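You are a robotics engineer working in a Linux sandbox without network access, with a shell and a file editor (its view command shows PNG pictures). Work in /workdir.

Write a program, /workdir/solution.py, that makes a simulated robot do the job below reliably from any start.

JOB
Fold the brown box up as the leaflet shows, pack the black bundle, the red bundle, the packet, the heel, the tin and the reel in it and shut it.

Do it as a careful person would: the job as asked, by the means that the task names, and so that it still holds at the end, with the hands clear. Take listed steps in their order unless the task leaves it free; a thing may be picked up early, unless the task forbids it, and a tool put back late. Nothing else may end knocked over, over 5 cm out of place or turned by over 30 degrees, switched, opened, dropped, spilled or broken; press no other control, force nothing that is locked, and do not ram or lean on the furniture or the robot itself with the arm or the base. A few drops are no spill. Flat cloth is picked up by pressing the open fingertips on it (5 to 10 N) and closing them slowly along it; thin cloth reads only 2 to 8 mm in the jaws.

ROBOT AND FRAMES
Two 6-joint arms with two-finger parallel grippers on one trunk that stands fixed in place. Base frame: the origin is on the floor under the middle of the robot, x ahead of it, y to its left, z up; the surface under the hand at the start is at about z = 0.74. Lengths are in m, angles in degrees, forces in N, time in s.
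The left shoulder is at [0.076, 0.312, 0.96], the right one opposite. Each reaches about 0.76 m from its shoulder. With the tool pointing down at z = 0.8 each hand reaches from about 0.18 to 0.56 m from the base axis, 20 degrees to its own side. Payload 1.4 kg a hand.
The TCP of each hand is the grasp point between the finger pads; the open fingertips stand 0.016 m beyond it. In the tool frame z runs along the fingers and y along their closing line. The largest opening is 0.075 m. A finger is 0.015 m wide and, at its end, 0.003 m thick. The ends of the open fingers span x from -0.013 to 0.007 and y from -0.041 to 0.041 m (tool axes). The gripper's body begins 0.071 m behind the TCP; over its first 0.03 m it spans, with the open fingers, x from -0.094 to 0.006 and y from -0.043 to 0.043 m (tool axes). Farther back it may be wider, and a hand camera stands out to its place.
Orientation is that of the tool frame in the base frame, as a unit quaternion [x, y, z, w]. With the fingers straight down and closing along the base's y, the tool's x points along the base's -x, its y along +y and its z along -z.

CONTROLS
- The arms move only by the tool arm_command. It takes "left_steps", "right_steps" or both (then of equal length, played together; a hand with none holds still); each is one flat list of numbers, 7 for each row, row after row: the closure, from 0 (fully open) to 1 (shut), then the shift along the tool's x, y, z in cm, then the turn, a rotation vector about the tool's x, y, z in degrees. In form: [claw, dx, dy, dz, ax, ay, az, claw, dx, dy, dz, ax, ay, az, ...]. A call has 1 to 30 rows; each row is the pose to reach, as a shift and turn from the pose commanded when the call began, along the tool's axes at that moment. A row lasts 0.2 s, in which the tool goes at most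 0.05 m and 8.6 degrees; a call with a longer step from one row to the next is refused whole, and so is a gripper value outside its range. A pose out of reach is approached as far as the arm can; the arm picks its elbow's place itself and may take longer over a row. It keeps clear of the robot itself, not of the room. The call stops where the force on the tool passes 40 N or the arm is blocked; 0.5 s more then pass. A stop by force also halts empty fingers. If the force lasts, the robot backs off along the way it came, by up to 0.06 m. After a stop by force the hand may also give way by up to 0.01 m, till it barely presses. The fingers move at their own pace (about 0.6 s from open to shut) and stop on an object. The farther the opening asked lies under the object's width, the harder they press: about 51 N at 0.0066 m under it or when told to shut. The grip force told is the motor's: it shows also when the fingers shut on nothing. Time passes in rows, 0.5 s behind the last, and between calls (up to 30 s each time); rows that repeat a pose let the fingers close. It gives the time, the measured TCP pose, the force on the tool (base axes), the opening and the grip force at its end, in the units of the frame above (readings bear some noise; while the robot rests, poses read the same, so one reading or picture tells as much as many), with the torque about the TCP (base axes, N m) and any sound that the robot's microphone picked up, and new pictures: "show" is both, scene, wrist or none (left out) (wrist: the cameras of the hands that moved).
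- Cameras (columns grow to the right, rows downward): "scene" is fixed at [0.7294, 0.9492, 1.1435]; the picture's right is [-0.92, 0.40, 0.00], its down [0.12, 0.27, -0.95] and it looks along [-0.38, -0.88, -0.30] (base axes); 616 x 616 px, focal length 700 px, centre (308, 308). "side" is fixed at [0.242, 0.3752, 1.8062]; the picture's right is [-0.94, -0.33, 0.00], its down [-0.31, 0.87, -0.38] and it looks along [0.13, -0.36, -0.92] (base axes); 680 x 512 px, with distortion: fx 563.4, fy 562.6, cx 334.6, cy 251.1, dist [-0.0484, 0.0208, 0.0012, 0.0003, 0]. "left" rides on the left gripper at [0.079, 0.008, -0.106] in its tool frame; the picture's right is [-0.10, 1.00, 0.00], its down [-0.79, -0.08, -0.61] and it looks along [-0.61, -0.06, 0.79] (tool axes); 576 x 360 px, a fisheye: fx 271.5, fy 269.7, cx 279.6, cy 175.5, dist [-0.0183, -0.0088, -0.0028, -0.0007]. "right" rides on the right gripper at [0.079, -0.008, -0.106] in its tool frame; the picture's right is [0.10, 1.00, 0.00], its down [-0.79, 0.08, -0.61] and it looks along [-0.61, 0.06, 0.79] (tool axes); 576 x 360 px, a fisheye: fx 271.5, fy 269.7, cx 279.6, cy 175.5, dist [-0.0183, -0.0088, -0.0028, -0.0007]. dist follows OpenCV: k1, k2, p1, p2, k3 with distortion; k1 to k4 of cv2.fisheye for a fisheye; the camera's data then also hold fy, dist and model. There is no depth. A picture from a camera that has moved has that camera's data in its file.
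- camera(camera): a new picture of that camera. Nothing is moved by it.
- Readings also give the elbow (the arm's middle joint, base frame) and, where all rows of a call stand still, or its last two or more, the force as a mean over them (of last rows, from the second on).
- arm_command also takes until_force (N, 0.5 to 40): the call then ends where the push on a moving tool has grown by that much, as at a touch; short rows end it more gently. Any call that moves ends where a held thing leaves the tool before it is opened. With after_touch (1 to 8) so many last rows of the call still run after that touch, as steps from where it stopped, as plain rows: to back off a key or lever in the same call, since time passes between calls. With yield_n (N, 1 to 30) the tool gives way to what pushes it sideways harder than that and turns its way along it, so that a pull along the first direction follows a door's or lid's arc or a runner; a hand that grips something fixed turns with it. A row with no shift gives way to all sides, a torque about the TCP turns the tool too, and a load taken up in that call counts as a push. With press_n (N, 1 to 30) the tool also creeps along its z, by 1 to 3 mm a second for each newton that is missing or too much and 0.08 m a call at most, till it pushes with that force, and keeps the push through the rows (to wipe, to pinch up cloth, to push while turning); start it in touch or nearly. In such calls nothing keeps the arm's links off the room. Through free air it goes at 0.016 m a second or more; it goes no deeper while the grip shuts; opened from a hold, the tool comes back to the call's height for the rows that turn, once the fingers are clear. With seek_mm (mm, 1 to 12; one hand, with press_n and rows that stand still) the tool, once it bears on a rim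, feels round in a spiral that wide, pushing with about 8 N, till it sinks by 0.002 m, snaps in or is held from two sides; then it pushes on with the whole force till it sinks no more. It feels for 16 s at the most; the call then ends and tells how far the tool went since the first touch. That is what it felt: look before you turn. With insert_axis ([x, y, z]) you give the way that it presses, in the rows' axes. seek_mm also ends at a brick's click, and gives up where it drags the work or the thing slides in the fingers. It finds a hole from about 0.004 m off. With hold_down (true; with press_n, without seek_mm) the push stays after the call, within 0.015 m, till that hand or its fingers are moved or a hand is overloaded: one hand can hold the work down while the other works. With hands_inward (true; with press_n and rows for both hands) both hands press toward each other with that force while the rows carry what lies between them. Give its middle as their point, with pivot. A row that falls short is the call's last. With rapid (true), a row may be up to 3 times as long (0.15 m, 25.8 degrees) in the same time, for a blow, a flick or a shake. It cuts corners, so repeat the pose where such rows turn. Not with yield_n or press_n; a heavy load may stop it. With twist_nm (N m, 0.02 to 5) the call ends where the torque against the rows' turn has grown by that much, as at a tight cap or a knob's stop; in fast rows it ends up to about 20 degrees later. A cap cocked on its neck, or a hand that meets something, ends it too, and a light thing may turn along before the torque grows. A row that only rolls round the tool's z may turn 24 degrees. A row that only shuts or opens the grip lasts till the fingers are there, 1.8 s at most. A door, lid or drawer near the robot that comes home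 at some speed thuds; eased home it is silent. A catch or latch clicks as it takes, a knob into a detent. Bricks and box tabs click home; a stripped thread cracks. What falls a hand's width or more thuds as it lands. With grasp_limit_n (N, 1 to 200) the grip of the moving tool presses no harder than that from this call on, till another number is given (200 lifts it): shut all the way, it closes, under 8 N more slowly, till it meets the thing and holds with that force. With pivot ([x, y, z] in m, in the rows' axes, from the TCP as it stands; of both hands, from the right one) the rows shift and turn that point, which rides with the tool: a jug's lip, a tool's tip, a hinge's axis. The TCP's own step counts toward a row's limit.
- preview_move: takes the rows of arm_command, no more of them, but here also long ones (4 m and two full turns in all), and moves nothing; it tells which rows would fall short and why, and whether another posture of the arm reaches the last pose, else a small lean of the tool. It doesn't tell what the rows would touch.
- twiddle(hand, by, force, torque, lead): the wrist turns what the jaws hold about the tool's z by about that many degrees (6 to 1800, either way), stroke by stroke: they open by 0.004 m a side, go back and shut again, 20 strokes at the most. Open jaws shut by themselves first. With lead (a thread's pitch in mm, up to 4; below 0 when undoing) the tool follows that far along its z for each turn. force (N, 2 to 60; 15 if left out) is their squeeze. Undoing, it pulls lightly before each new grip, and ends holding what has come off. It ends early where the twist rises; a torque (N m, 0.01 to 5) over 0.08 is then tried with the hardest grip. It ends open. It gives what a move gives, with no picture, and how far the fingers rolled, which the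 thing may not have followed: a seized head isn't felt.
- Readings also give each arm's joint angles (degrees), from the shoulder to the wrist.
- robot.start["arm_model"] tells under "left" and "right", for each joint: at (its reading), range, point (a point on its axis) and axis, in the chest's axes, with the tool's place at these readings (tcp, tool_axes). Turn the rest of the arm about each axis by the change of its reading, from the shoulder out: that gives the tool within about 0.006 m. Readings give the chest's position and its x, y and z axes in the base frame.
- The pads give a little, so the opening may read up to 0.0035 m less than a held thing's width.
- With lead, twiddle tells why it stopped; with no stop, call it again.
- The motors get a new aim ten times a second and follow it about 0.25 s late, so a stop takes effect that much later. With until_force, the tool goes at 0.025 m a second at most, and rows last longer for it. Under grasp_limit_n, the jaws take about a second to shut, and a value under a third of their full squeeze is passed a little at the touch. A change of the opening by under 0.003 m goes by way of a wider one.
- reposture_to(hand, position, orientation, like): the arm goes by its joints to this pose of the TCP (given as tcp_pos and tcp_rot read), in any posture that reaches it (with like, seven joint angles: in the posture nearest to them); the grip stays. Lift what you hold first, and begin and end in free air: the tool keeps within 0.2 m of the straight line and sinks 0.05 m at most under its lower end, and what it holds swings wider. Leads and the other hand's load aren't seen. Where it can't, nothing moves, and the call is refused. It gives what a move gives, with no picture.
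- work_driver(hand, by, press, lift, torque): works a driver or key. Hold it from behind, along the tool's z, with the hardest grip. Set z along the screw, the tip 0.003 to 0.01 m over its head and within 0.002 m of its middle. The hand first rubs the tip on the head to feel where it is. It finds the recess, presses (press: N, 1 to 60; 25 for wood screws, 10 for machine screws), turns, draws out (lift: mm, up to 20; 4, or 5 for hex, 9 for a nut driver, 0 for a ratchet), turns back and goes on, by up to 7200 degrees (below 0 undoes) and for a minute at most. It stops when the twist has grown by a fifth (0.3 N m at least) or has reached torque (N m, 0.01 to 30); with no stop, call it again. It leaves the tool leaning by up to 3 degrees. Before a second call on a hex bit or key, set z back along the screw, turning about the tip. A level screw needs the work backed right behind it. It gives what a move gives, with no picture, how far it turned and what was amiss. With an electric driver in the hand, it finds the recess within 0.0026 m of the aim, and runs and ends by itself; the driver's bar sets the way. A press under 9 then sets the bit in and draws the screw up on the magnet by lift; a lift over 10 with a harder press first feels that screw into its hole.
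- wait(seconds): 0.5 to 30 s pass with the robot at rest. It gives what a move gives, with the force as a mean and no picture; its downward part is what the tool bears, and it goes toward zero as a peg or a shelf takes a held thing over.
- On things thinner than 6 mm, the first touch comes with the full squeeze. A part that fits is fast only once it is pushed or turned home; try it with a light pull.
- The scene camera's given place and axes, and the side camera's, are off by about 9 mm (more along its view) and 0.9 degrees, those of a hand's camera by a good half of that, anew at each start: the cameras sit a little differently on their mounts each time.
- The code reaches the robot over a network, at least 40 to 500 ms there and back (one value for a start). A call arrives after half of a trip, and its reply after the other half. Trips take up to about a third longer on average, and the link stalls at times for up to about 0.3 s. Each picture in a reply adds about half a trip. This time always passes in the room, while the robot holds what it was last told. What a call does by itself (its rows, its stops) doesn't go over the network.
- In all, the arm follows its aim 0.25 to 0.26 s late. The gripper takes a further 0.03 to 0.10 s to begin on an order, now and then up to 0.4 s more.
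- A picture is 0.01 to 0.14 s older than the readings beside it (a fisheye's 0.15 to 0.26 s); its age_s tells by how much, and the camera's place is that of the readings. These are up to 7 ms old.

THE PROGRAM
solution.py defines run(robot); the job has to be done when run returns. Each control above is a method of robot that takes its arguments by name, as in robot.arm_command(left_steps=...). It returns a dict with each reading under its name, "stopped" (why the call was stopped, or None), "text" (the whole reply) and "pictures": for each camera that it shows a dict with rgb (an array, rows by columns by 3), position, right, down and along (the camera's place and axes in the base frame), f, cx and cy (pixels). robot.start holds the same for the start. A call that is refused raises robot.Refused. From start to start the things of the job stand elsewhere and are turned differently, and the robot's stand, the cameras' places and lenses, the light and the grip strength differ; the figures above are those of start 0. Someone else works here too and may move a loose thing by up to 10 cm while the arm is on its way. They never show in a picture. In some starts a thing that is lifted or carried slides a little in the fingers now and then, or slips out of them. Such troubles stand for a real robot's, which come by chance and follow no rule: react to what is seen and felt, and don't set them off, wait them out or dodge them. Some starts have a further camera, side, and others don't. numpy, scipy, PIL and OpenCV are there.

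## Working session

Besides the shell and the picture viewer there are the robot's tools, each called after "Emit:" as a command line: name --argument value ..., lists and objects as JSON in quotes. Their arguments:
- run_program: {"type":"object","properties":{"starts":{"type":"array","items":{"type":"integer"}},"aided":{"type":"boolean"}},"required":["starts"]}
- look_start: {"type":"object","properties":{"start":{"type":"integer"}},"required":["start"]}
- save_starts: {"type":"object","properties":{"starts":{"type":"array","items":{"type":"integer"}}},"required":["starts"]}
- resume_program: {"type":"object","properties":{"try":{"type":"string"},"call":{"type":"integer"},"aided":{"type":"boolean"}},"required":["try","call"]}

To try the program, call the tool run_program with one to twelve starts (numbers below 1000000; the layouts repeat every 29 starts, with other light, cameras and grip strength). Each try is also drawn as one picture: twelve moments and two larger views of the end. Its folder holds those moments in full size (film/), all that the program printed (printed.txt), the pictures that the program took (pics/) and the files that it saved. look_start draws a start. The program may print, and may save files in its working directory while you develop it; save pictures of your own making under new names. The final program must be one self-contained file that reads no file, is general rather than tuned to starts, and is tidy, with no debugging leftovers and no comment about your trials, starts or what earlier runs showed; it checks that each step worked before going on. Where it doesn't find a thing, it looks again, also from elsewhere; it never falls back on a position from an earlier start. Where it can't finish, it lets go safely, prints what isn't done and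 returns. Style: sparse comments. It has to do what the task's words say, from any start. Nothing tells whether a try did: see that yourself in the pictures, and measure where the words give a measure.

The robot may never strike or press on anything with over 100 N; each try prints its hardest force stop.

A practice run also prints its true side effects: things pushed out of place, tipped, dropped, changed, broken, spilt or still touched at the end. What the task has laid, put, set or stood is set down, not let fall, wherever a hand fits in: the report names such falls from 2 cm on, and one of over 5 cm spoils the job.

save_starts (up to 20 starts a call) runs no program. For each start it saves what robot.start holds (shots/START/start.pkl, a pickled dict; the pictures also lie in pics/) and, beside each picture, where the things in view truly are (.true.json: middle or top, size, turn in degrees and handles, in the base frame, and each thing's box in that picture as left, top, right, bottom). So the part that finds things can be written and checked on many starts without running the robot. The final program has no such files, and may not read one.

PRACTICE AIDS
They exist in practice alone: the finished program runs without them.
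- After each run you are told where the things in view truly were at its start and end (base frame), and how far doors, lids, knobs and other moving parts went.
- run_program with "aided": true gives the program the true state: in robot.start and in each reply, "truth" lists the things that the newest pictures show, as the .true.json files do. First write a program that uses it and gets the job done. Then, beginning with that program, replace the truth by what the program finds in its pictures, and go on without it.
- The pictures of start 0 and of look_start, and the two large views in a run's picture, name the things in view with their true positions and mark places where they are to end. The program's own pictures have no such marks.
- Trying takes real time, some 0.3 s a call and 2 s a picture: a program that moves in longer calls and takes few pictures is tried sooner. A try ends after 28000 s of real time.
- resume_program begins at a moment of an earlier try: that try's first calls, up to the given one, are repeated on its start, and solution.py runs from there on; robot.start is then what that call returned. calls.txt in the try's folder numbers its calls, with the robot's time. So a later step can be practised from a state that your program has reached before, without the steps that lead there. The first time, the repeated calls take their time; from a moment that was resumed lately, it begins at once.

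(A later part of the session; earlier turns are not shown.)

Emit:
run_program --starts '[14,119,137,9325,59,1,2,7]' --aided true

```text
start 14: the program ran to its end; ended at 727 s after 325 calls; force stops 0; side effects: none; picture: runs/100_start14/film.png
truly, at the start (base frame, m): brown box middle [0.372, -0.05, 0.741], turned -87.0 degrees; black bundle middle [0.31, 0.175, 0.75], turned 49.0 degrees; brown box inside top [0.373, -0.049, 0.743], turned -87.0 degrees; red bundle middle [0.593, -0.351, 0.75], turned 178.0 degrees; packet middle [0.531, 0.132, 0.751], turned 16.0 degrees; heel middle [0.513, -0.257, 0.751], turned 14.0 degrees; tin middle [0.375, -0.325, 0.75], turned 39.0 degrees; reel middle [0.673, 0.118, 0.755], turned 134.0 degrees; yellow duster middle [0.323, -0.677, 0.74]; brown box right front ear middle [0.275, -0.187, 0.741], turned to -0.0 degrees (shut 90.0, open 0.0); brown box right side middle [0.38, -0.18, 0.741], turned to 0.0 degrees (shut 90.0, open 0.0); brown box left front ear middle [0.259, 0.075, 0.741], turned to -0.0 degrees (shut 90.0, open 0.0); brown box left side middle [0.364, 0.081, 0.741], turned to 0.0 degrees (shut 90.0, open 0.0); grey heel lift middle [0.592, 0.63, 0.744], turned -94.0 degrees
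truly, at the end (base frame, m): brown box middle [0.363, -0.024, 0.742], turned -89.0 degrees; black bundle middle [0.299, 0.196, 0.75], turned 19.0 degrees; brown box inside top [0.365, -0.024, 0.743], turned -89.0 degrees; red bundle middle [0.593, -0.351, 0.75], turned 178.0 degrees; packet middle [0.516, 0.193, 0.751], turned 0.0 degrees; heel middle [0.513, -0.257, 0.751], turned 14.0 degrees; tin middle [0.375, -0.325, 0.75], turned 39.0 degrees; reel middle [0.673, 0.118, 0.755], turned 134.0 degrees; brown box right side middle [0.364, -0.13, 0.766], turned to 91.4 degrees (shut 90.0, open 0.0); brown box right front ear middle [0.288, -0.102, 0.765], turned to 89.6 degrees (shut 90.0, open 0.0); brown box right back ear middle [0.436, -0.102, 0.765], turned to 97.6 degrees (shut 90.0, open 0.0); brown box left side middle [0.362, 0.082, 0.766], turned to 90.3 degrees (shut 90.0, open 0.0); brown box wall top middle [0.287, -0.025, 0.791], turned to 80.8 degrees (shut 90.0, open 0.0); brown box left front ear middle [0.286, 0.052, 0.766], turned to 89.6 degrees (shut 90.0, open 0.0); brown box inner wall middle [0.291, -0.025, 0.768], turned to 98.2 degrees (shut 90.0, open 0.0); brown box front wall middle [0.284, -0.025, 0.766], turned to 89.5 degrees (shut 90.0, open 0.0)
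truly, parts that move: brown box right front ear turns from 90 (shut) to 0 (open) degrees: -0 at the start, -13.9 to 147.5 on the way, 89.6 at the end; brown box right side turns from 90 (shut) to 0 (open) degrees: 0 at the start, 0 to 141.2 on the way, 91.4 at the end; brown box left front ear turns from 90 (shut) to 0 (open) degrees: -0 at the start, -52.8 to 149.8 on the way, 89.6 at the end; brown box left side turns from 90 (shut) to 0 (open) degrees: 0 at the start, 0 to 152.9 on the way, 90.3 at the end; brown box front wall turns from 90 (shut) to 0 (open) degrees: -0 at the start, -0 to 90.6 on the way, 89.5 at the end; brown box wall top turns from 90 (shut) to 0 (open) degrees: -0 at the start, -0 to 98.1 on the way, 80.8 at the end; brown box right back ear turns from 90 (shut) to 0 (open) degrees: 0 at the start, -13.8 to 164.8 on the way, 97.6 at the end; brown box inner wall turns from 90 (shut) to 0 (open) degrees: -0 at the start, -0 to 110.7 on the way, 98.2 at the end
OOPS RuntimeError('front done') ['stages:2422', 'fold:2213', 'ensure:2149', '<lambda>:2213', 'wing:2205', '_stop:2450']
calls 325 pics 107 real 734 cpu 24 start 14:33:58

start 119: the program ran to its end; ended at 594 s after 303 calls; force stops 1, the hardest at 40 N; side effects: none; picture: runs/100_start119/film.png
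truly, at the start (base frame, m): brown box middle [0.411, 0.011, 0.741], turned -93.0 degrees; black bundle middle [0.309, 0.258, 0.75], turned 128.0 degrees; brown box inside top [0.413, 0.011, 0.743], turned -93.0 degrees; red bundle middle [0.469, -0.204, 0.75], turned -97.0 degrees; packet middle [0.59, 0.292, 0.751], turned 161.0 degrees; heel middle [0.656, -0.191, 0.751], turned 92.0 degrees; tin middle [0.458, -0.277, 0.75], turned 123.0 degrees; reel middle [0.407, 0.279, 0.755], turned 87.0 degrees; brown box left front ear middle [0.313, 0.148, 0.741], turned to -0.0 degrees (shut 90.0, open 0.0); brown box right front ear middle [0.3, -0.114, 0.741], turned to -0.0 degrees (shut 90.0, open 0.0); brown box left side middle [0.418, 0.142, 0.741], turned to 0.0 degrees (shut 90.0, open 0.0); brown box front wall middle [0.307, 0.017, 0.741], turned to -0.0 degrees (shut 90.0, open 0.0); brown box wall top middle [0.279, 0.018, 0.741], turned to -0.0 degrees (shut 90.0, open 0.0); brown box inner wall middle [0.252, 0.019, 0.741], turned to -0.0 degrees (shut 90.0, open 0.0); brown box right side middle [0.404, -0.12, 0.741], turned to 0.0 degrees (shut 90.0, open 0.0); brown box left back ear middle [0.521, 0.137, 0.741], turned to 0.0 degrees (shut 90.0, open 0.0)
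truly, at the end (base frame, m): brown box middle [0.356, 0.022, 0.742], turned -90.0 degrees; black bundle middle [0.309, 0.258, 0.75], turned 128.0 degrees; brown box inside top [0.358, 0.022, 0.743], turned -90.0 degrees; red bundle middle [0.469, -0.204, 0.75], turned -97.0 degrees; packet middle [0.59, 0.292, 0.751], turned 161.0 degrees; heel middle [0.656, -0.191, 0.751], turned 92.0 degrees; tin middle [0.458, -0.277, 0.75], turned 123.0 degrees; reel middle [0.478, 0.283, 0.755], turned 110.0 degrees; brown box left side middle [0.356, 0.128, 0.766], turned to 90.3 degrees (shut 90.0, open 0.0); brown box right side middle [0.356, -0.084, 0.766], turned to 91.5 degrees (shut 90.0, open 0.0); brown box left front ear middle [0.28, 0.099, 0.766], turned to 89.6 degrees (shut 90.0, open 0.0); brown box left back ear middle [0.429, 0.101, 0.766], turned to 95.1 degrees (shut 90.0, open 0.0); brown box right front ear middle [0.28, -0.055, 0.765], turned to 89.6 degrees (shut 90.0, open 0.0); brown box right back ear middle [0.428, -0.056, 0.765], turned to 98.9 degrees (shut 90.0, open 0.0); brown box wall top middle [0.28, 0.022, 0.791], turned to 80.8 degrees (shut 90.0, open 0.0); brown box inner wall middle [0.284, 0.022, 0.768], turned to 98.2 degrees (shut 90.0, open 0.0)
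truly, parts that move: brown box left front ear turns from 90 (shut) to 0 (open) degrees: -0 at the start, -50.8 to 150.6 on the way, 89.6 at the end; brown box right front ear turns from 90 (shut) to 0 (open) degrees: -0 at the start, -15.9 to 147.5 on the way, 89.6 at the end; brown box left side turns from 90 (shut) to 0 (open) degrees: 0 at the start, 0 to 152.4 on the way, 90.3 at the end; brown box front wall turns from 90 (shut) to 0 (open) degrees: -0 at the start, -0 to 90.6 on the way, 89.5 at the end; brown box wall top turns from 90 (shut) to 0 (open) degrees: -0 at the start, -0 to 97.9 on the way, 80.8 at the end; brown box inner wall turns from 90 (shut) to 0 (open) degrees: -0 at the start, -0 to 110.6 on the way, 98.2 at the end; brown box right side turns from 90 (shut) to 0 (open) degrees: 0 at the start, 0 to 141.9 on the way, 91.5 at the end; brown box left back ear turns from 90 (shut) to 0 (open) degrees: 0 at the start, -50.8 to 167.7 on the way, 95.1 at the end
OOPS RuntimeError('front done') ['stages:2422', 'fold:2213', 'ensure:2149', '<lambda>:2213', 'wing:2205', '_stop:2450']
calls 303 pics 106 real 650 cpu 23 start 14:33:57

start 137: the program ran to its end; ended at 669 s after 320 calls; force stops 0; side effects: none; picture: runs/100_start137/film.png
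truly, at the start (base frame, m): brown box middle [0.394, -0.002, 0.741], turned -96.0 degrees; black bundle middle [0.225, 0.202, 0.75], turned 173.0 degrees; brown box inside top [0.396, -0.003, 0.743], turned -96.0 degrees; red bundle middle [0.304, -0.284, 0.75], turned -173.0 degrees; packet middle [0.641, 0.213, 0.751], turned -156.0 degrees; heel middle [0.625, -0.238, 0.751], turned -136.0 degrees; tin middle [0.526, -0.244, 0.75], turned 45.0 degrees; reel middle [0.408, 0.204, 0.755], turned 3.0 degrees; yellow duster middle [0.323, -0.627, 0.74]; grey heel lift middle [0.592, 0.68, 0.744], turned -94.0 degrees; pink sock middle [0.59, -0.732, 0.743]; orange heel lift middle [0.591, 0.765, 0.744], turned -83.0 degrees; brown box left front ear middle [0.304, 0.139, 0.741], turned to -0.0 degrees (shut 90.0, open 0.0); cream heel lift middle [0.671, 0.68, 0.744], turned -92.0 degrees; brown box left side middle [0.408, 0.128, 0.741], turned to 0.0 degrees (shut 90.0, open 0.0)
truly, at the end (base frame, m): brown box middle [0.363, -0.024, 0.742], turned -90.0 degrees; black bundle middle [0.303, 0.238, 0.75], turned -86.0 degrees; brown box inside top [0.364, -0.024, 0.743], turned -90.0 degrees; red bundle middle [0.304, -0.284, 0.75], turned -173.0 degrees; packet middle [0.641, 0.213, 0.751], turned -156.0 degrees; heel middle [0.625, -0.238, 0.751], turned -136.0 degrees; tin middle [0.526, -0.244, 0.75], turned 45.0 degrees; reel middle [0.491, 0.202, 0.755], turned -47.0 degrees; brown box right side middle [0.363, -0.13, 0.766], turned to 90.5 degrees (shut 90.0, open 0.0); brown box right front ear middle [0.287, -0.101, 0.766], turned to 89.6 degrees (shut 90.0, open 0.0); brown box right back ear middle [0.435, -0.103, 0.766], turned to 97.6 degrees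 (shut 90.0, open 0.0); brown box left side middle [0.362, 0.082, 0.766], turned to 90.4 degrees (shut 90.0, open 0.0); brown box wall top middle [0.286, -0.024, 0.791], turned to 80.1 degrees (shut 90.0, open 0.0); brown box left front ear middle [0.287, 0.053, 0.766], turned to 89.6 degrees (shut 90.0, open 0.0); brown box inner wall middle [0.29, -0.024, 0.768], turned to 98.9 degrees (shut 90.0, open 0.0); brown box left back ear middle [0.434, 0.055, 0.766], turned to 98.4 degrees (shut 90.0, open 0.0)
truly, parts that move: brown box left front ear turns from 90 (shut) to 0 (open) degrees: -0 at the start, -52.3 to 151 on the way, 89.6 at the end; brown box left side turns from 90 (shut) to 0 (open) degrees: 0 at the start, 0 to 152.8 on the way, 90.4 at the end; brown box right front ear turns from 90 (shut) to 0 (open) degrees: -0 at the start, -14.5 to 149.3 on the way, 89.6 at the end; brown box right side turns from 90 (shut) to 0 (open) degrees: 0 at the start, 0 to 141.5 on the way, 90.5 at the end; brown box right back ear turns from 90 (shut) to 0 (open) degrees: 0 at the start, -14.5 to 165.6 on the way, 97.6 at the end; brown box wall top turns from 90 (shut) to 0 (open) degrees: -0 at the start, -0 to 98.6 on the way, 80.1 at the end; brown box front wall turns from 90 (shut) to 0 (open) degrees: -0 at the start, -0 to 90.6 on the way, 89.5 at the end; brown box inner wall turns from 90 (shut) to 0 (open) degrees: -0 at the start, -0 to 110 on the way, 98.9 at the end
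OOPS RuntimeError('front done') ['stages:2422', 'fold:2213', 'ensure:2149', '<lambda>:2213', 'wing:2205', '_stop:2450']
calls 320 pics 108 real 667 cpu 24 start 14:34:54

start 9325: the program ran to its end; ended at 622 s after 341 calls; force stops 0; side effects: none; picture: runs/100_start9325/film.png
truly, at the start (base frame, m): brown box middle [0.378, 0.051, 0.741], turned -115.0 degrees; black bundle middle [0.308, 0.275, 0.75], turned 93.0 degrees; brown box inside top [0.38, 0.05, 0.743], turned -115.0 degrees; red bundle middle [0.253, -0.228, 0.75], turned 2.0 degrees; packet middle [0.546, 0.288, 0.751], turned -146.0 degrees; heel middle [0.356, -0.232, 0.751], turned 143.0 degrees; tin middle [0.466, -0.216, 0.75], turned 68.0 degrees; reel middle [0.622, 0.232, 0.755], turned -2.0 degrees; brown box right side middle [0.322, -0.068, 0.741], turned to 0.0 degrees (shut 90.0, open 0.0); brown box right back ear middle [0.416, -0.112, 0.741], turned to 0.0 degrees (shut 90.0, open 0.0); brown box right front ear middle [0.228, -0.023, 0.741], turned to -0.0 degrees (shut 90.0, open 0.0); brown box back wall middle [0.472, 0.007, 0.741], turned to -0.0 degrees (shut 90.0, open 0.0); brown box front wall middle [0.284, 0.095, 0.741], turned to -0.0 degrees (shut 90.0, open 0.0); brown box right lid wing middle [0.513, -0.146, 0.741], turned to 0.0 degrees (shut 90.0, open 0.0); brown box wall top middle [0.259, 0.107, 0.741], turned to -0.0 degrees (shut 90.0, open 0.0); brown box inner wall middle [0.234, 0.118, 0.741], turned to -0.0 degrees (shut 90.0, open 0.0)
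truly, at the end (base frame, m): brown box middle [0.361, 0.03, 0.742], turned -93.0 degrees; black bundle middle [0.308, 0.275, 0.75], turned 93.0 degrees; brown box inside top [0.363, 0.03, 0.743], turned -93.0 degrees; red bundle middle [0.253, -0.228, 0.75], turned 2.0 degrees; packet middle [0.546, 0.288, 0.751], turned -146.0 degrees; heel middle [0.357, -0.244, 0.751], turned 88.0 degrees; tin middle [0.466, -0.216, 0.75], turned 68.0 degrees; reel middle [0.622, 0.232, 0.755], turned -2.0 degrees; brown box left side middle [0.367, 0.137, 0.766], turned to 90.2 degrees (shut 90.0, open 0.0); brown box left front ear middle [0.289, 0.111, 0.766], turned to 89.6 degrees (shut 90.0, open 0.0); brown box right side middle [0.356, -0.076, 0.766], turned to 89.4 degrees (shut 90.0, open 0.0); brown box left back ear middle [0.438, 0.105, 0.766], turned to 95.5 degrees (shut 90.0, open 0.0); brown box wall top middle [0.285, 0.034, 0.791], turned to 80.2 degrees (shut 90.0, open 0.0); brown box right front ear middle [0.281, -0.043, 0.766], turned to 89.6 degrees (shut 90.0, open 0.0); brown box inner wall middle [0.289, 0.034, 0.768], turned to 98.9 degrees (shut 90.0, open 0.0); brown box front wall middle [0.282, 0.034, 0.766], turned to 89.5 degrees (shut 90.0, open 0.0)
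truly, parts that move: brown box right side turns from 90 (shut) to 0 (open) degrees: 0 at the start, 0 to 144.3 on the way, 89.4 at the end; brown box right back ear turns from 90 (shut) to 0 (open) degrees: 0 at the start, -22.8 to 166.9 on the way, 92 at the end; brown box right front ear turns from 90 (shut) to 0 (open) degrees: -0 at the start, -22.9 to 149.1 on the way, 89.6 at the end; brown box back wall turns from 90 (shut) to 0 (open) degrees: -0 at the start, -1 to 11.2 on the way, 0.2 at the end; brown box front wall turns from 90 (shut) to 0 (open) degrees: -0 at the start, -0 to 90.6 on the way, 89.5 at the end; brown box right lid wing turns from 90 (shut) to 0 (open) degrees: 0 at the start, 0 to 0.2 on the way, 0.2 at the end; brown box wall top turns from 90 (shut) to 0 (open) degrees: -0 at the start, -0 to 97.7 on the way, 80.2 at the end; brown box inner wall turns from 90 (shut) to 0 (open) degrees: -0 at the start, -0 to 110.5 on the way, 98.9 at the end
OOPS RuntimeError('front done') ['stages:2422', 'fold:2213', 'ensure:2149', '<lambda>:2213', 'wing:2205', '_stop:2450']
calls 341 pics 113 real 653 cpu 24 start 14:34:57

start 59: the program ran to its end; ended at 746 s after 394 calls; force stops 0; side effects: none; picture: runs/100_start59/film.png
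truly, at the start (base frame, m): brown box middle [0.348, -0.038, 0.741], turned -92.0 degrees; black bundle middle [0.369, 0.207, 0.75], turned -24.0 degrees; brown box inside top [0.35, -0.038, 0.743], turned -92.0 degrees; red bundle middle [0.331, -0.277, 0.75], turned -60.0 degrees; packet middle [0.477, 0.202, 0.751], turned 97.0 degrees; heel middle [0.486, -0.264, 0.751], turned 123.0 degrees; tin middle [0.668, -0.215, 0.75], turned 133.0 degrees; reel middle [0.226, 0.195, 0.755], turned -160.0 degrees; brown box right side middle [0.343, -0.169, 0.741], turned to 0.0 degrees (shut 90.0, open 0.0); brown box left side middle [0.353, 0.093, 0.741], turned to 0.0 degrees (shut 90.0, open 0.0); brown box left front ear middle [0.248, 0.097, 0.741], turned to -0.0 degrees (shut 90.0, open 0.0); brown box right front ear middle [0.238, -0.165, 0.741], turned to -0.0 degrees (shut 90.0, open 0.0); brown box right back ear middle [0.446, -0.173, 0.741], turned to 0.0 degrees (shut 90.0, open 0.0); brown box left back ear middle [0.456, 0.089, 0.741], turned to 0.0 degrees (shut 90.0, open 0.0); brown box front wall middle [0.244, -0.034, 0.741], turned to -0.0 degrees (shut 90.0, open 0.0); brown box wall top middle [0.216, -0.033, 0.741], turned to -0.0 degrees (shut 90.0, open 0.0)
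truly, at the end (base frame, m): brown box middle [0.361, -0.017, 0.741], turned -92.0 degrees; black bundle middle [0.363, 0.27, 0.75], turned -162.0 degrees; brown box inside top [0.362, -0.017, 0.743], turned -92.0 degrees; red bundle middle [0.337, -0.281, 0.75], turned -92.0 degrees; packet middle [0.477, 0.202, 0.751], turned 97.0 degrees; heel middle [0.486, -0.264, 0.751], turned 123.0 degrees; tin middle [0.668, -0.215, 0.75], turned 133.0 degrees; reel middle [0.279, 0.253, 0.755], turned 149.0 degrees; brown box right side middle [0.357, -0.124, 0.766], turned to 89.5 degrees (shut 90.0, open 0.0); brown box left side middle [0.365, 0.089, 0.766], turned to 90.2 degrees (shut 90.0, open 0.0); brown box right back ear middle [0.429, -0.099, 0.766], turned to 98.7 degrees (shut 90.0, open 0.0); brown box left front ear middle [0.288, 0.063, 0.766], turned to 89.6 degrees (shut 90.0, open 0.0); brown box wall top middle [0.285, -0.014, 0.791], turned to 79.7 degrees (shut 90.0, open 0.0); brown box left back ear middle [0.434, 0.06, 0.766], turned to 101.2 degrees (shut 90.0, open 0.0); brown box inner wall middle [0.288, -0.014, 0.768], turned to 99.3 degrees (shut 90.0, open 0.0); brown box front wall middle [0.281, -0.014, 0.766], turned to 89.5 degrees (shut 90.0, open 0.0)
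truly, parts that move: brown box right side turns from 90 (shut) to 0 (open) degrees: 0 at the start, -0.1 to 139.1 on the way, 89.5 at the end; brown box left side turns from 90 (shut) to 0 (open) degrees: 0 at the start, 0 to 157.9 on the way, 90.2 at the end; brown box left front ear turns from 90 (shut) to 0 (open) degrees: -0 at the start, -69.2 to 152.1 on the way, 89.6 at the end; brown box right front ear turns from 90 (shut) to 0 (open) degrees: -0 at the start, -9.4 to 146.7 on the way, 89.6 at the end; brown box right back ear turns from 90 (shut) to 0 (open) degrees: 0 at the start, -9.4 to 167.2 on the way, 98.7 at the end; brown box left back ear turns from 90 (shut) to 0 (open) degrees: 0 at the start, -69.2 to 171.9 on the way, 101.2 at the end; brown box front wall turns from 90 (shut) to 0 (open) degrees: -0 at the start, -0 to 90.6 on the way, 89.5 at the end; brown box wall top turns from 90 (shut) to 0 (open) degrees: -0 at the start, -0 to 97.7 on the way, 79.7 at the end
OOPS RuntimeError('front done') ['stages:2422', 'fold:2213', 'ensure:2149', '<lambda>:2213', 'wing:2205', '_stop:2450']
calls 394 pics 121 real 782 cpu 27 start 14:33:54

start 1: the program ran to its end; ended at 685 s after 339 calls; force stops 0; side effects: none; picture: runs/100_start1/film.png
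truly, at the start (base frame, m): brown box middle [0.348, -0.038, 0.741], turned -92.0 degrees; black bundle middle [0.369, 0.207, 0.75], turned -24.0 degrees; brown box inside top [0.35, -0.038, 0.743], turned -92.0 degrees; red bundle middle [0.331, -0.277, 0.75], turned -60.0 degrees; packet middle [0.477, 0.202, 0.751], turned 97.0 degrees; heel middle [0.486, -0.264, 0.751], turned 123.0 degrees; tin middle [0.668, -0.215, 0.75], turned 133.0 degrees; reel middle [0.226, 0.195, 0.755], turned -160.0 degrees; brown box right side middle [0.343, -0.169, 0.741], turned to 0.0 degrees (shut 90.0, open 0.0); brown box left side middle [0.353, 0.093, 0.741], turned to 0.0 degrees (shut 90.0, open 0.0); brown box left front ear middle [0.248, 0.097, 0.741], turned to -0.0 degrees (shut 90.0, open 0.0); brown box right back ear middle [0.446, -0.173, 0.741], turned to 0.0 degrees (shut 90.0, open 0.0); brown box right front ear middle [0.238, -0.165, 0.741], turned to -0.0 degrees (shut 90.0, open 0.0); brown box left back ear middle [0.456, 0.089, 0.741], turned to 0.0 degrees (shut 90.0, open 0.0); brown box back wall middle [0.452, -0.042, 0.741], turned to -0.0 degrees (shut 90.0, open 0.0); brown box front wall middle [0.244, -0.034, 0.741], turned to -0.0 degrees (shut 90.0, open 0.0)
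truly, at the end (base frame, m): brown box middle [0.365, -0.018, 0.742], turned -92.0 degrees; black bundle middle [0.388, 0.241, 0.75], turned -92.0 degrees; brown box inside top [0.367, -0.018, 0.743], turned -92.0 degrees; red bundle middle [0.334, -0.283, 0.75], turned -92.0 degrees; packet middle [0.477, 0.202, 0.751], turned 97.0 degrees; heel middle [0.486, -0.264, 0.751], turned 123.0 degrees; tin middle [0.668, -0.215, 0.75], turned 133.0 degrees; reel middle [0.28, 0.251, 0.755], turned 174.0 degrees; brown box right side middle [0.362, -0.124, 0.766], turned to 89.5 degrees (shut 90.0, open 0.0); brown box left side middle [0.369, 0.089, 0.766], turned to 90.0 degrees (shut 90.0, open 0.0); brown box right front ear middle [0.287, -0.093, 0.766], turned to 89.6 degrees (shut 90.0, open 0.0); brown box right back ear middle [0.435, -0.1, 0.766], turned to 97.6 degrees (shut 90.0, open 0.0); brown box left front ear middle [0.292, 0.062, 0.766], turned to 89.6 degrees (shut 90.0, open 0.0); brown box wall top middle [0.289, -0.015, 0.791], turned to 80.3 degrees (shut 90.0, open 0.0); brown box left back ear middle [0.44, 0.059, 0.766], turned to 97.8 degrees (shut 90.0, open 0.0); brown box inner wall middle [0.293, -0.015, 0.768], turned to 98.8 degrees (shut 90.0, open 0.0)
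truly, parts that move: brown box right side turns from 90 (shut) to 0 (open) degrees: 0 at the start, 0 to 142 on the way, 89.5 at the end; brown box left side turns from 90 (shut) to 0 (open) degrees: 0 at the start, 0 to 151.6 on the way, 90 at the end; brown box left front ear turns from 90 (shut) to 0 (open) degrees: -0 at the start, -47.9 to 147.7 on the way, 89.6 at the end; brown box right back ear turns from 90 (shut) to 0 (open) degrees: 0 at the start, -16.4 to 166.3 on the way, 97.6 at the end; brown box right front ear turns from 90 (shut) to 0 (open) degrees: -0 at the start, -16.4 to 148.2 on the way, 89.6 at the end; brown box left back ear turns from 90 (shut) to 0 (open) degrees: 0 at the start, -47.9 to 166.5 on the way, 97.8 at the end; brown box back wall turns from 90 (shut) to 0 (open) degrees: -0 at the start, -0.7 to 11.7 on the way, 0.2 at the end; brown box front wall turns from 90 (shut) to 0 (open) degrees: -0 at the start, -0 to 90.6 on the way, 89.5 at the end
OOPS RuntimeError('front done') ['stages:2422', 'fold:2213', 'ensure:2149', '<lambda>:2213', 'wing:2205', '_stop:2450']
calls 339 pics 110 real 678 cpu 25 start 14:34:44

start 2: the program ran to its end; ended at 675 s after 321 calls; force stops 0; side effects: none; picture: runs/100_start2/film.png
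truly, at the start (base frame, m): brown box middle [0.409, 0.034, 0.741], turned -59.0 degrees; black bundle middle [0.325, 0.266, 0.75], turned -65.0 degrees; brown box inside top [0.41, 0.035, 0.743], turned -59.0 degrees; red bundle middle [0.308, -0.223, 0.75], turned -178.0 degrees; packet middle [0.697, 0.256, 0.751], turned -81.0 degrees; heel middle [0.626, -0.196, 0.751], turned 1.0 degrees; tin middle [0.503, -0.239, 0.75], turned -160.0 degrees; reel middle [0.445, 0.285, 0.755], turned 174.0 degrees; brown box left back ear middle [0.431, 0.2, 0.741], turned to 0.0 degrees (shut 90.0, open 0.0); brown box left side middle [0.342, 0.147, 0.741], turned to 0.0 degrees (shut 90.0, open 0.0); brown box left lid wing middle [0.524, 0.243, 0.741], turned to 0.0 degrees (shut 90.0, open 0.0); brown box left front ear middle [0.252, 0.094, 0.741], turned to -0.0 degrees (shut 90.0, open 0.0); brown box back wall middle [0.498, 0.087, 0.741], turned to -0.0 degrees (shut 90.0, open 0.0); yellow duster middle [0.373, -0.576, 0.74]; brown box lid middle [0.583, 0.137, 0.741], turned to 0.0 degrees (shut 90.0, open 0.0); brown box front wall middle [0.32, -0.018, 0.741], turned to -0.0 degrees (shut 90.0, open 0.0)
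truly, at the end (base frame, m): brown box middle [0.367, 0.028, 0.742], turned -90.0 degrees; black bundle middle [0.333, 0.287, 0.75], turned -91.0 degrees; brown box inside top [0.368, 0.028, 0.743], turned -90.0 degrees; red bundle middle [0.308, -0.223, 0.75], turned -178.0 degrees; packet middle [0.697, 0.256, 0.751], turned -81.0 degrees; heel middle [0.626, -0.196, 0.751], turned 1.0 degrees; tin middle [0.503, -0.239, 0.75], turned -160.0 degrees; reel middle [0.479, 0.302, 0.755], turned 121.0 degrees; brown box left side middle [0.367, 0.135, 0.766], turned to 89.8 degrees (shut 90.0, open 0.0); brown box left front ear middle [0.291, 0.106, 0.766], turned to 89.6 degrees (shut 90.0, open 0.0); brown box right side middle [0.366, -0.078, 0.766], turned to 90.0 degrees (shut 90.0, open 0.0); brown box left back ear middle [0.439, 0.107, 0.766], turned to 97.5 degrees (shut 90.0, open 0.0); brown box wall top middle [0.291, 0.029, 0.791], turned to 80.9 degrees (shut 90.0, open 0.0); brown box right front ear middle [0.29, -0.049, 0.766], turned to 89.6 degrees (shut 90.0, open 0.0); brown box inner wall middle [0.294, 0.029, 0.768], turned to 98.2 degrees (shut 90.0, open 0.0); brown box front wall middle [0.287, 0.029, 0.766], turned to 89.5 degrees (shut 90.0, open 0.0)
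truly, parts that move: brown box left back ear turns from 90 (shut) to 0 (open) degrees: 0 at the start, -27.9 to 165 on the way, 97.5 at the end; brown box left side turns from 90 (shut) to 0 (open) degrees: 0 at the start, 0 to 146.6 on the way, 89.8 at the end; brown box left lid wing turns from 90 (shut) to 0 (open) degrees: 0 at the start, 0 to 0.2 on the way, 0.1 at the end; brown box left front ear turns from 90 (shut) to 0 (open) degrees: -0 at the start, -27.9 to 148.5 on the way, 89.6 at the end; brown box back wall turns from 90 (shut) to 0 (open) degrees: -0 at the start, -1.4 to 11 on the way, 0.2 at the end; brown box lid turns from 90 (shut) to 0 (open) degrees: 0 at the start, -0.1 to 0.1 on the way, 0 at the end; brown box front wall turns from 90 (shut) to 0 (open) degrees: -0 at the start, -0 to 90.7 on the way, 89.5 at the end; brown box right front ear turns from 90 (shut) to 0 (open) degrees: -0 at the start, -13.9 to 148.8 on the way, 89.6 at the end
OOPS RuntimeError('front done') ['stages:2422', 'fold:2213', 'ensure:2149', '<lambda>:2213', 'wing:2205', '_stop:2450']
calls 321 pics 108 real 677 cpu 24 start 14:34:54

start 7: the program ran to its end; ended at 746 s after 436 calls; force stops 0; side effects: none; picture: runs/100_start7/film.png
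truly, at the start (base frame, m): brown box middle [0.41, -0.048, 0.741], turned -116.0 degrees; black bundle middle [0.661, 0.072, 0.75], turned -74.0 degrees; brown box inside top [0.412, -0.049, 0.743], turned -116.0 degrees; red bundle middle [0.295, -0.308, 0.75], turned -157.0 degrees; packet middle [0.394, 0.188, 0.751], turned -21.0 degrees; heel middle [0.389, -0.306, 0.751], turned -108.0 degrees; tin middle [0.665, -0.325, 0.75], turned 37.0 degrees; reel middle [0.206, 0.162, 0.755], turned -60.0 degrees; brown box inner wall middle [0.267, 0.02, 0.741], turned to -0.0 degrees (shut 90.0, open 0.0); brown box right side middle [0.353, -0.167, 0.741], turned to 0.0 degrees (shut 90.0, open 0.0); brown box wall top middle [0.291, 0.008, 0.741], turned to -0.0 degrees (shut 90.0, open 0.0); brown box front wall middle [0.316, -0.004, 0.741], turned to -0.0 degrees (shut 90.0, open 0.0); brown box right back ear middle [0.447, -0.211, 0.741], turned to 0.0 degrees (shut 90.0, open 0.0); brown box right front ear middle [0.259, -0.121, 0.741], turned to -0.0 degrees (shut 90.0, open 0.0); brown box left front ear middle [0.372, 0.115, 0.741], turned to -0.0 degrees (shut 90.0, open 0.0); brown box left side middle [0.467, 0.07, 0.741], turned to 0.0 degrees (shut 90.0, open 0.0)
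truly, at the end (base frame, m): brown box middle [0.363, -0.027, 0.742], turned -90.0 degrees; black bundle middle [0.666, 0.113, 0.75], turned -126.0 degrees; brown box inside top [0.364, -0.027, 0.743], turned -90.0 degrees; red bundle middle [0.295, -0.308, 0.75], turned -157.0 degrees; packet middle [0.45, 0.186, 0.751], turned -70.0 degrees; heel middle [0.389, -0.306, 0.751], turned -108.0 degrees; tin middle [0.665, -0.325, 0.75], turned 37.0 degrees; reel middle [0.513, 0.198, 0.755], turned -14.0 degrees; brown box right side middle [0.363, -0.133, 0.766], turned to 90.7 degrees (shut 90.0, open 0.0); brown box right front ear middle [0.287, -0.104, 0.766], turned to 89.6 degrees (shut 90.0, open 0.0); brown box right back ear middle [0.436, -0.105, 0.766], turned to 97.0 degrees (shut 90.0, open 0.0); brown box left side middle [0.362, 0.079, 0.766], turned to 90.4 degrees (shut 90.0, open 0.0); brown box wall top middle [0.287, -0.027, 0.791], turned to 80.3 degrees (shut 90.0, open 0.0); brown box left front ear middle [0.286, 0.05, 0.766], turned to 89.6 degrees (shut 90.0, open 0.0); brown box inner wall middle [0.291, -0.027, 0.768], turned to 98.7 degrees (shut 90.0, open 0.0); brown box front wall middle [0.283, -0.027, 0.766], turned to 89.5 degrees (shut 90.0, open 0.0)
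truly, parts that move: brown box inner wall turns from 90 (shut) to 0 (open) degrees: -0 at the start, -0 to 109.7 on the way, 98.7 at the end; brown box right side turns from 90 (shut) to 0 (open) degrees: 0 at the start, 0 to 141.7 on the way, 90.7 at the end; brown box wall top turns from 90 (shut) to 0 (open) degrees: -0 at the start, -0 to 98.5 on the way, 80.3 at the end; brown box front wall turns from 90 (shut) to 0 (open) degrees: -0 at the start, -0 to 90.6 on the way, 89.5 at the end; brown box right back ear turns from 90 (shut) to 0 (open) degrees: 0 at the start, -14.8 to 165.9 on the way, 97 at the end; brown box right front ear turns from 90 (shut) to 0 (open) degrees: -0 at the start, -14.8 to 149.7 on the way, 89.6 at the end; brown box left front ear turns from 90 (shut) to 0 (open) degrees: -0 at the start, -72 to 150.9 on the way, 89.6 at the end; brown box left side turns from 90 (shut) to 0 (open) degrees: 0 at the start, 0 to 158.8 on the way, 90.4 at the end
OOPS RuntimeError('front done') ['stages:2422', 'fold:2213', 'ensure:2149', '<lambda>:2213', 'wing:2205', '_stop:2450']
calls 436 pics 168 real 792 cpu 28 start 14:33:59
```

```bash
cd /workdir; for d in runs/100_*; do echo $d; grep -E "presswall|latch \[|RECOVER" $d/log.txt | cut -c1-130 | tail -8; done; grep -n -i "force" runs/100_start119/log.txt | head -3
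```

```text
runs/100_start1
     latch [-64.7  13.5] gap 28.7 grip 2.2 F -4 front=90 top=97 inner=56
     latch [-72.7  16.3] gap 8.6 grip 48.7 F 2 front=90 top=70 inner=110
     latch [-74.6  14.9] gap 8.8 grip 13.7 F 0 front=90 top=70 inner=110
     latch [-75.8  13.4] gap 8.8 grip 14.0 F -10 front=90 top=70 inner=110
     latch [-79.8  18.9] gap 8.7 grip 54.8 F 0 front=90 top=80 inner=100
runs/100_start119
     latch [-63.7  13.6] gap 28.4 grip 3.7 F -4 front=89 top=98 inner=57
     latch [-72.2  16.7] gap 8.5 grip 51.9 F 2 front=90 top=70 inner=111
     latch [-72.5  16.2] gap 9.1 grip 13.2 F 0 front=90 top=70 inner=110
     latch [-72.1  15.5] gap 9.2 grip 13.6 F -10 front=90 top=70 inner=110
     latch [-80.8  19.3] gap 8.6 grip 51.8 F 0 front=90 top=81 inner=99
runs/100_start137
     latch [-64.   13.7] gap 27.0 grip 2.8 F -4 front=90 top=98 inner=58
     latch [-70.6  15.7] gap 8.7 grip 44.0 F 2 front=90 top=70 inner=110
     latch [-71.8  14.4] gap 9.1 grip 13.4 F 0 front=90 top=70 inner=110
     latch [-72.   12.4] gap 9.2 grip 14.3 F -10 front=90 top=75 inner=106
     latch [-74.1  17.4] gap 8.6 grip 55.2 F 0 front=90 top=80 inner=100
runs/100_start14
     latch [-64.3   5.4] gap 29.5 grip 2.3 F -8 front=90 top=98 inner=58
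     latch [-73.1  11. ] gap 8.4 grip 51.8 F 2 front=90 top=69 inner=111
     latch [-74.4  10.6] gap 8.9 grip 13.8 F 0 front=90 top=69 inner=111
     latch [-76.   6.] gap 9.0 grip 13.3 F -10 front=90 top=69 inner=111
     presswall True [-82.   67.5  54.1] F -8 clicks 0 front=90 top=76 inner=104
     presswall True [-84.7  68.5  51.6] F -16 clicks 0 front=90 top=79 inner=101
     presswall True [-88.4  71.   47.3] F -24 clicks 2 front=90 top=81 inner=100
     latch [-76.5  11.4] gap 8.5 grip 52.2 F 0 front=90 top=81 inner=100
runs/100_start2
     latch [-60.5  14.3] gap 28.9 grip 2.2 F -4 front=90 top=98 inner=54
     latch [-70.2  17.7] gap 8.8 grip 57.6 F 2 front=90 top=70 inner=110
     latch [-71.3  15.8] gap 8.7 grip 14.6 F 0 front=90 top=71 inner=109
     latch [-71.4  14.5] gap 8.8 grip 14.8 F -10 front=90 top=73 inner=108
     latch [-82.1  19.2] gap 8.6 grip 58.3 F 0 front=90 top=81 inner=100
runs/100_start59
     latch [-76.2   7.1] gap 28.7 grip 0.0 F -4 front=90 top=70 inner=109
     latch [-74.   16.5] gap 8.2 grip 54.9 F 2 front=90 top=65 inner=115
     latch [-74.7  15.4] gap 8.6 grip 14.1 F 0 front=90 top=65 inner=115
     latch [-75.9  14.3] gap 8.6 grip 14.3 F -8 front=90 top=66 inner=114
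     latch [-78.1  12.2] gap 9.2 grip 15.6 F -14 front=90 top=71 inner=109
     latch [-79.9   9.4] gap 9.3 grip 16.0 F -20 front=90 top=80 inner=101
     latch [-75.9  12.1] gap 9.2 grip 15.2 F -10 front=90 top=80 inner=100
     latch [-74.6  15.3] gap 8.3 grip 55.2 F 0 front=90 top=80 inner=100
runs/100_start7
     latch [-63.3  11.2] gap 25.8 grip 31.5 F -4 front=90 top=97 inner=61
     latch [-72.  16.] gap 8.4 grip 44.3 F 2 front=90 top=70 inner=110
     latch [-73.   14.7] gap 9.0 grip 13.9 F 0 front=90 top=71 inner=110
     latch [-74.1  11.2] gap 9.1 grip 13.1 F -10 front=90 top=73 inner=107
     latch [-76.3  16.7] gap 8.7 grip 55.0 F 0 front=90 top=80 inner=100
runs/100_start9325
     latch [-63.7  15.3] gap 29.1 grip 3.1 F -4 front=90 top=98 inner=56
     latch [-72.2  17.1] gap 8.6 grip 57.8 F 2 front=90 top=70 inner=110
     latch [-72.8  15.8] gap 9.1 grip 14.8 F 0 front=90 top=70 inner=110
     latch [-71.9  15.1] gap 9.2 grip 15.6 F -10 front=90 top=71 inner=110
     latch [-78.4  16. ] gap 8.7 grip 57.5 F 0 front=90 top=80 inner=100
16:   STOP 132 ['left'] stopped in row 2 (left hand): the force on the tool passed its limit at 40 N (th [456. 151.   2.]
```

```bash
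cd /workdir; grep -E "presswall|latch \[|RECOVER|latch_front" runs/100_start59/log.txt | cut -c1-130; grep -n -i "click" runs/100_start1/replies.txt | cut -c1-200; tail -22 runs/100_start1/calls.txt | cut -c1-110
```

```text
     latch [-64.8  15.8] gap 28.9 grip 1.3 F -4 front=90 top=97 inner=56
     latch [-72.6  19.5] gap 8.6 grip 33.0 F 2 front=90 top=70 inner=110
     latch [-74.5  17.5] gap 8.5 grip 33.3 F 0 front=90 top=70 inner=110
     latch [-73.8  18.7] gap 8.5 grip 33.0 F 0 front=90 top=70 inner=110
     latch [-76.2   7.1] gap 28.7 grip 0.0 F -4 front=90 top=70 inner=109
     latch [-74.   16.5] gap 8.2 grip 54.9 F 2 front=90 top=65 inner=115
     latch [-74.7  15.4] gap 8.6 grip 14.1 F 0 front=90 top=65 inner=115
     latch [-75.9  14.3] gap 8.6 grip 14.3 F -8 front=90 top=66 inner=114
     latch [-78.1  12.2] gap 9.2 grip 15.6 F -14 front=90 top=71 inner=109
     latch [-79.9   9.4] gap 9.3 grip 16.0 F -20 front=90 top=80 inner=101
     latch [-75.9  12.1] gap 9.2 grip 15.2 F -10 front=90 top=80 inner=100
     latch [-74.6  15.3] gap 8.3 grip 55.2 F 0 front=90 top=80 inner=100
#386 latch_front left g8.3/0.3 (361,-17) y-2 t1 front=90 inner=100 top=80 Lfear=90 Rfear=90 Rside=90 Lside=90 Rbear=99
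221:#329 arm_command time_s: 667.3 | left_tcp_pos: [0.2871, -0.0047, 0.7696] | left_force: [1.9, -0.3, 9.0] | left_finger_gap: 0.0092 | left_grasp_force: 14.3 | left_joint angles: [50.8, 29.9, 0.0, 11
318 652.1 s arm_command
319 654.0 s arm_command
320 655.9 s arm_command
321 657.0 s arm_command
322 658.1 s arm_command
323 659.4 s arm_command
324 660.7 s arm_command
325 662.2 s arm_command
326 664.3 s arm_command
327 664.7 s camera
328 665.0 s camera
329 667.3 s arm_command
330 669.0 s arm_command
331 670.3 s arm_command
332 671.4 s arm_command
333 673.4 s arm_command
334 674.6 s arm_command
335 676.2 s arm_command
336 680.1 s arm_command
337 684.2 s arm_command
338 684.6 s camera
339 684.9 s camera
```

```bash
cd /workdir; grep -E "red bundle|DROPPED|RECOVER" runs/099_start17/log.txt | cut -c1-190 | tail -28; cat t/off.py
```

```text
drops {'reel': 0.35862274905251873, 'red bundle': 0.7292177462835769}
home [355.   21.4] middle 21.380582322792556 edge 237 {'packet': [280.0, 236.0], 'black bundle': [-73.0, 243.0], 'reel': [121.0, 234.0], 'red bundle': [-91.0, -316.0], 'tin': [69.0, -322.0],
  DROPPED reel 0.36 421
  RECOVER 421 the left hand missed its grip ['bring', 'set_down', 'check_grip']
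   glance 496 pick red bundle look 0 seen (([-250., -217.]), 51) true (([-243., -214.,   10.]), -37, 0) stowed False room 10
#502 pick right red bundle g74.6/32.1 (382,6) y26 t0 
  DROPPED red bundle 0.73 503
  RECOVER 503 the right hand missed its grip ['bring', 'set_down', 'check_grip']
   find 519 red bundle look 0 seen (([ -59., -119.]), 33) true (([-49., -87.,  47.]), -79, 42) stowed False
   glance 523 drag red bundle look 0 seen (([-17., -81.]), -179) true (([-49., -87.,  47.]), -79, 42) stowed False room -13
   glance 525 drag red bundle look 0 seen (([-37., -85.]), -165) true (([-49., -87.,  47.]), -79, 42) stowed False room -18
#530 drag right red bundle g74.6/0.2 (382,6) y26 t0 
   find 540 red bundle look 0 seen (([ -58., -118.]), 33) true (([-48., -87.,  46.]), -78, 42) stowed False
   glance 544 drag red bundle look 0 seen (([-16., -80.]), 179) true (([-48., -87.,  46.]), -78, 42) stowed False room -12
   glance 546 drag red bundle look 0 seen (([-59., -90.]), 11) true (([-48., -87.,  46.]), -78, 42) stowed False room -22
#552 drag right red bundle g74.6/27.2 (417,55) y29 t0 
   glance 556 drag red bundle look 0 seen (([-17., -70.]), -177) true (([-43., -75.,  43.]), -84, 37) stowed False room -2
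   glance 558 drag red bundle look 0 seen (([-28., -72.]), 179) true (([-43., -75.,  43.]), -84, 37) stowed False room -4
#563 drag right red bundle g74.6/0.0 (413,52) y27 t0 
   glance 567 drag red bundle look 0 seen (([-32., -72.]), 177) true (([-44., -73.,  44.]), -85, 38) stowed False room -5
#572 drag right red bundle g74.6/0.1 (407,59) y26 t0 
   glance 576 pick red bundle look 0 seen (([-27., -68.]), -167) true (([-44., -73.,  43.]), -85, 38) stowed False room 0
#576 pick right red bundle g74.6/59.3 (407,59) y26 t0 
   glance 580 drag red bundle look 0 seen (([-31., -65.]), 174) true (([-44., -73.,  43.]), -85, 38) stowed False room 1
#585 drag right red bundle g74.6/0.3 (407,58) y26 t0 
   glance 589 pick red bundle look 0 seen (([-29., -70.]), -165) true (([-44., -73.,  44.]), -85, 38) stowed False room -2
#589 pick right red bundle g74.6/59.2 (407,58) y26 t0 
  packed red bundle in_box True seen [-29. -70.   0.] true (array([-44., -73.,  44.]), 38)
OFFLINE=1
import pickle,json,glob,sys
exec(''.join(open(f).read() for f in sorted(glob.glob('/workdir/src/*.py')))+open('/workdir/t/dbg.py').read())
from PIL import Image
from scipy.spatial import cKDTree
def start(s): return pickle.load(open(f'/workdir/shots/{s}/start.pkl','rb'))
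ST=start(10);HH={h:Hand(h,ST) for h in HANDS}
def things(s):
    d={}
    for f in glob.glob(f'/workdir/shots/{s}/pics/*.true.json'):
        for t in json.load(open(f))['things']: d[t['name']]=t
    return d
def shots(run):
    d=glob.glob(f'/workdir/runs/{run}')[0];out=[]
    SS=pickle.load(open(d+'/shots.pkl','rb'));F=sorted((f for f in glob.glob(d+'/pics/*.png') if f.endswith(('left.png','right.png'))),key=lambda f:int(f.split('/')[-1].split('_')[0]))
    for s,f in zip(SS,F[-len(SS):]):
        assert s['hand'] in f.split('/')[-1]
        p=Picture(dict(s['data'],rgb=np.array(Image.open(f).convert('RGB'))))
        p.told=p.T;p.__dict__.update({k:v for k,v in s.items() if k not in('told','data')});p.tcp=s['told'];out.append(p)
    return out
def _grid(lo,hi,d=6):
    return np.stack(np.meshgrid(*[np.linspace(a,b,max(2,int((b-a)/d)+1)) for a,b in zip(lo,hi)]),-1).reshape(-1,3)
def _cyl(a,b,r,d=8):
    u=unit(b-a);v=unit(np.cross(u,[.3,.5,.8]));w=np.cross(u,v);t=np.linspace(0,1,int(np.linalg.norm(b-a)/d)+2);ph=np.linspace(0,2*np.pi,int(6.3*r/d)+4)
    return (a+t[:,None,None]*(b-a)+r*(np.cos(ph)[:,None]*v+np.sin(ph)[:,None]*w)).reshape(-1,3)
_F=[]
for z in np.r_[15,12,np.arange(9,-70,-4)]:
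    xl=np.interp(-z,[-15,-9.5,2,22,43,55,60,70],[-3,-8,-17,-30,-50,-75,-94,-94]);t=np.interp(-z,[-15,-12,0,12,20,50,70],[2,3.1,5.3,7.4,10.5,23,25])
    for x in np.linspace(7,xl,max(2,int((7-xl)/4))): _F+=[(x,0,z),(x,t*np.interp(x,[-94,7],[.5,1]),z)]
_F=np.array(_F)
def cloud(h,T,gap,q=None):
    arm=HH[h].arm;q,room=arm.solve(T,q);_,P,A=arm.chain(q)
    F=_F+[0,gap/2,0];F=np.r_[F,F*[1,-1,1]]
    C={'tip':F[F[:,2]>-10],'finger':F[F[:,2]<=-10],'body':np.r_[_grid([-94,-43,-95],[6,43,-71],8),_cyl(np.array([-44,0,-95.]),np.array([-44,0,-205.]),31)],
       'cam':np.r_[_grid([78,-20,-138],[108,20,-104]),_cyl(np.array([-14,0,-131.]),np.array([80,0,-127.]),5)]}
    C={k:apply(T,v) for k,v in C.items()}
    c=apply(T,[-44,0,-172.]);out=A[4]*np.sign(A[4]@(P[4]-c))
    C['wrist']=np.r_[_cyl(c+out*35,c+out*100,36),_cyl(P[3]-A[3]*35,P[3]+A[3]*35,35),_cyl(P[3],P[2],30,14)]
    return C,q,room
def panel_dist(P,B,angles):
    out={}
    for n,F in frames(angles).items():
        v=apply(inv(B@F),P)-[0,0,MID];O=np.array(PANELS[n][3],float);E=np.roll(O,-1,0)-O
        t=np.clip(((v[:,None,:2]-O)*E).sum(-1)/(E*E).sum(-1),0,1);d=np.linalg.norm(v[:,None,:2]-O-t[...,None]*E,axis=-1).min(1)
        out[n]=np.hypot(np.where(depth_in(O,v)>0,0,d),v[:,2]).min()-MID
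    return out
def check(tag,B,angles,near=12,**hands):
    cl={};s=tag
    for h,(T,gap) in hands.items():
        C,q,room=cloud(h,T,gap);cl[h]=np.concatenate(list(C.values()));s+=f' | {h[0].upper()} room {room:.0f}'+(f' q{q.round()}' if room<8 else '')
        for k,P in C.items():
            d=np.linalg.norm(np.maximum(np.abs(P-[40,0,830])-[120,420,30],0),axis=1).min()
            if d<near+8: s+=f' {k}-PLATE {d:.0f}'
            if k!='tip' and P[:,2].min()-740<near: s+=f' {k}-table {P[:,2].min()-740:.0f}'
            for n,d in panel_dist(P,B,angles).items():
                if d<(near if k!='tip' else 3): s+=f' {k}-{SHORT(n)} {d:.0f}'
    if len(cl)==2: s+=f" | apart {cKDTree(cl['left']).query(cl['right'])[0].min():.0f}"
    print(s);return cl
def overlay(pic,C,angles,k=2,col=(255,0,0),im=None):
    im=cv2.resize(pic.rgb,None,fx=k,fy=k,interpolation=cv2.INTER_CUBIC) if im is None else im
    for n,F in frames(angles).items():
        O=np.array(PANELS[n][3],float);O=np.concatenate([np.linspace(a,b,12) for a,b in zip(O,np.roll(O,-1,0))])
        u=(pic.project(apply(F,np.c_[O,O[:,0]*0+MID]),C)+.5)*k-.5;cv2.polylines(im,[np.int32(u*16)],True,col,1,cv2.LINE_AA,4)
    return im
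def sheet(T,cols,name='/tmp/a.png',k=1):
    T=T+[T[0]*0]*(-len(T)%cols)
    cv2.imwrite(name,cv2.resize(np.vstack([np.hstack(T[i:i+cols]) for i in range(0,len(T),cols)])[...,::-1],None,fx=k,fy=k,interpolation=cv2.INTER_AREA))
def old_shots(run):
    S=pickle.load(open(glob.glob(f'/workdir/runs/{run}*/shots.pkl')[0],'rb'));out=[];A=dict.fromkeys(HINGES,0.);B=None
    for i,s in enumerate(S):
        near=[t for u in S if abs(u['call']-s['call'])<=3 and all(apart(u['hands'][h][0],s['hands'][h][0])[0]<1 for h in HANDS) for t in u['truth']]
        known=set()
        for t in near:
            if 'now' in t: A[KEY(t['name'])]=t['now'];known.add(KEY(t['name']))
            if t['name']=='brown box': b=t;B=pose(np.array(b['centre'])*1000,rot(Z,b['yaw']+90)@rot(Y,-b['tilt']*(b['tilt']>3)))@pose(-1.2*Z);known.add('box')
        if s['C'] is not None:
            p=Picture(s['pic']);p.T=s['C'];p.hand=s['cam'];p.A=dict(A);p.B=B;p.known=known;p.call=s['call'];p.truth={t['name']:t for t in s['truth']};p.gap=s['hands'][p.hand][1];p.tool=s['hands'][p.hand][0];out.append(p)
    return out
def white_of(P):
    c=np.concatenate([np.log(cv2.blur(p.rgb,(3,3))[:230:2,40:-40:2].reshape(-1,3)+3.) for p in P]);t=c[:,::2]-c[:,1:2];t=t[c[:,1]>np.log(60)]
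    m=CARD.copy()
    for r in (.16,.1,.06,.04,.04): m=np.median(t[np.linalg.norm(t-m,axis=1)<r],0)
    return m-CARD
def draw_fit(F,i=0,k=2):
    p=F.pictures[i];im=cv2.resize(p.rgb,None,fx=k,fy=k,interpolation=cv2.INTER_CUBIC);im[cv2.resize(p.free,None,fx=k,fy=k)<.5]//=2
    e=F.edges()[i]
    if len(e.index):
        sc=e.score(np.tile([-.7,0,.7],(len(e.index),1))).max(1)
        for px,o,s in zip(e.px,e.outline,sc):
            u=np.int32(((px+.5)*k-.5)*16);cv2.line(im,tuple(map(int,u[0])),tuple(map(int,u[-1])),((0,200,0) if o else (0,80,255)) if s>.35 else ((255,0,0) if o else (255,0,255)),1,cv2.LINE_AA,4)
    return im
def cal_shots(s):
    B,c=pickle.load(open('/workdir/t/cal073.pkl','rb'))[s];P=shots(f'073_start{s}');st=start(s);H={h:Hand(h,st) for h in HANDS}
    for h in HANDS: H[h].mount=c[h][0];H[h].arm.set_error(c[h][1])
    for p in P:
        T=H[p.hand].arm.real(p.q,p.way);p.T=T@c[p.hand][0];p.tip=apply(T,TIP);p.develop(c[p.hand][2],c[p.hand][0])
    return B,P
YAW0={'black bundle':90,'red bundle':90,'packet':0,'heel':90,'tin':0,'reel':0}
_SC={}
def relook(run,call,**over):
    P=_SC.get(run) or _SC.setdefault(run,shots(run));n0=[p for p in P if p.call==call][0].look[0];Q=[p for p in P if getattr(p,'look',[None])[0]==n0]
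    for p in Q:
        m,e,w=p.cal[p.hand];p.tip=apply(p.T@inv(m),TIP);p.develop(w,m)
    j=Worker.__new__(Worker);j.box,j.angles,j.doubt=Q[0].look[1][0],dict(Q[0].look[1][1]),dict(Q[0].look[1][2]);it={p.hand:p for p in Q};j.picture=it.get
    s=_look(j,*it,**{**Q[0].look[2],**over});tr={}
    for p in Q: tr.update(p.truth)
    s.true={KEY(n):t['now'] for n,t in tr.items() if 'now' in t};s.prior=Q[0].look[1];s.j=j;return s
```

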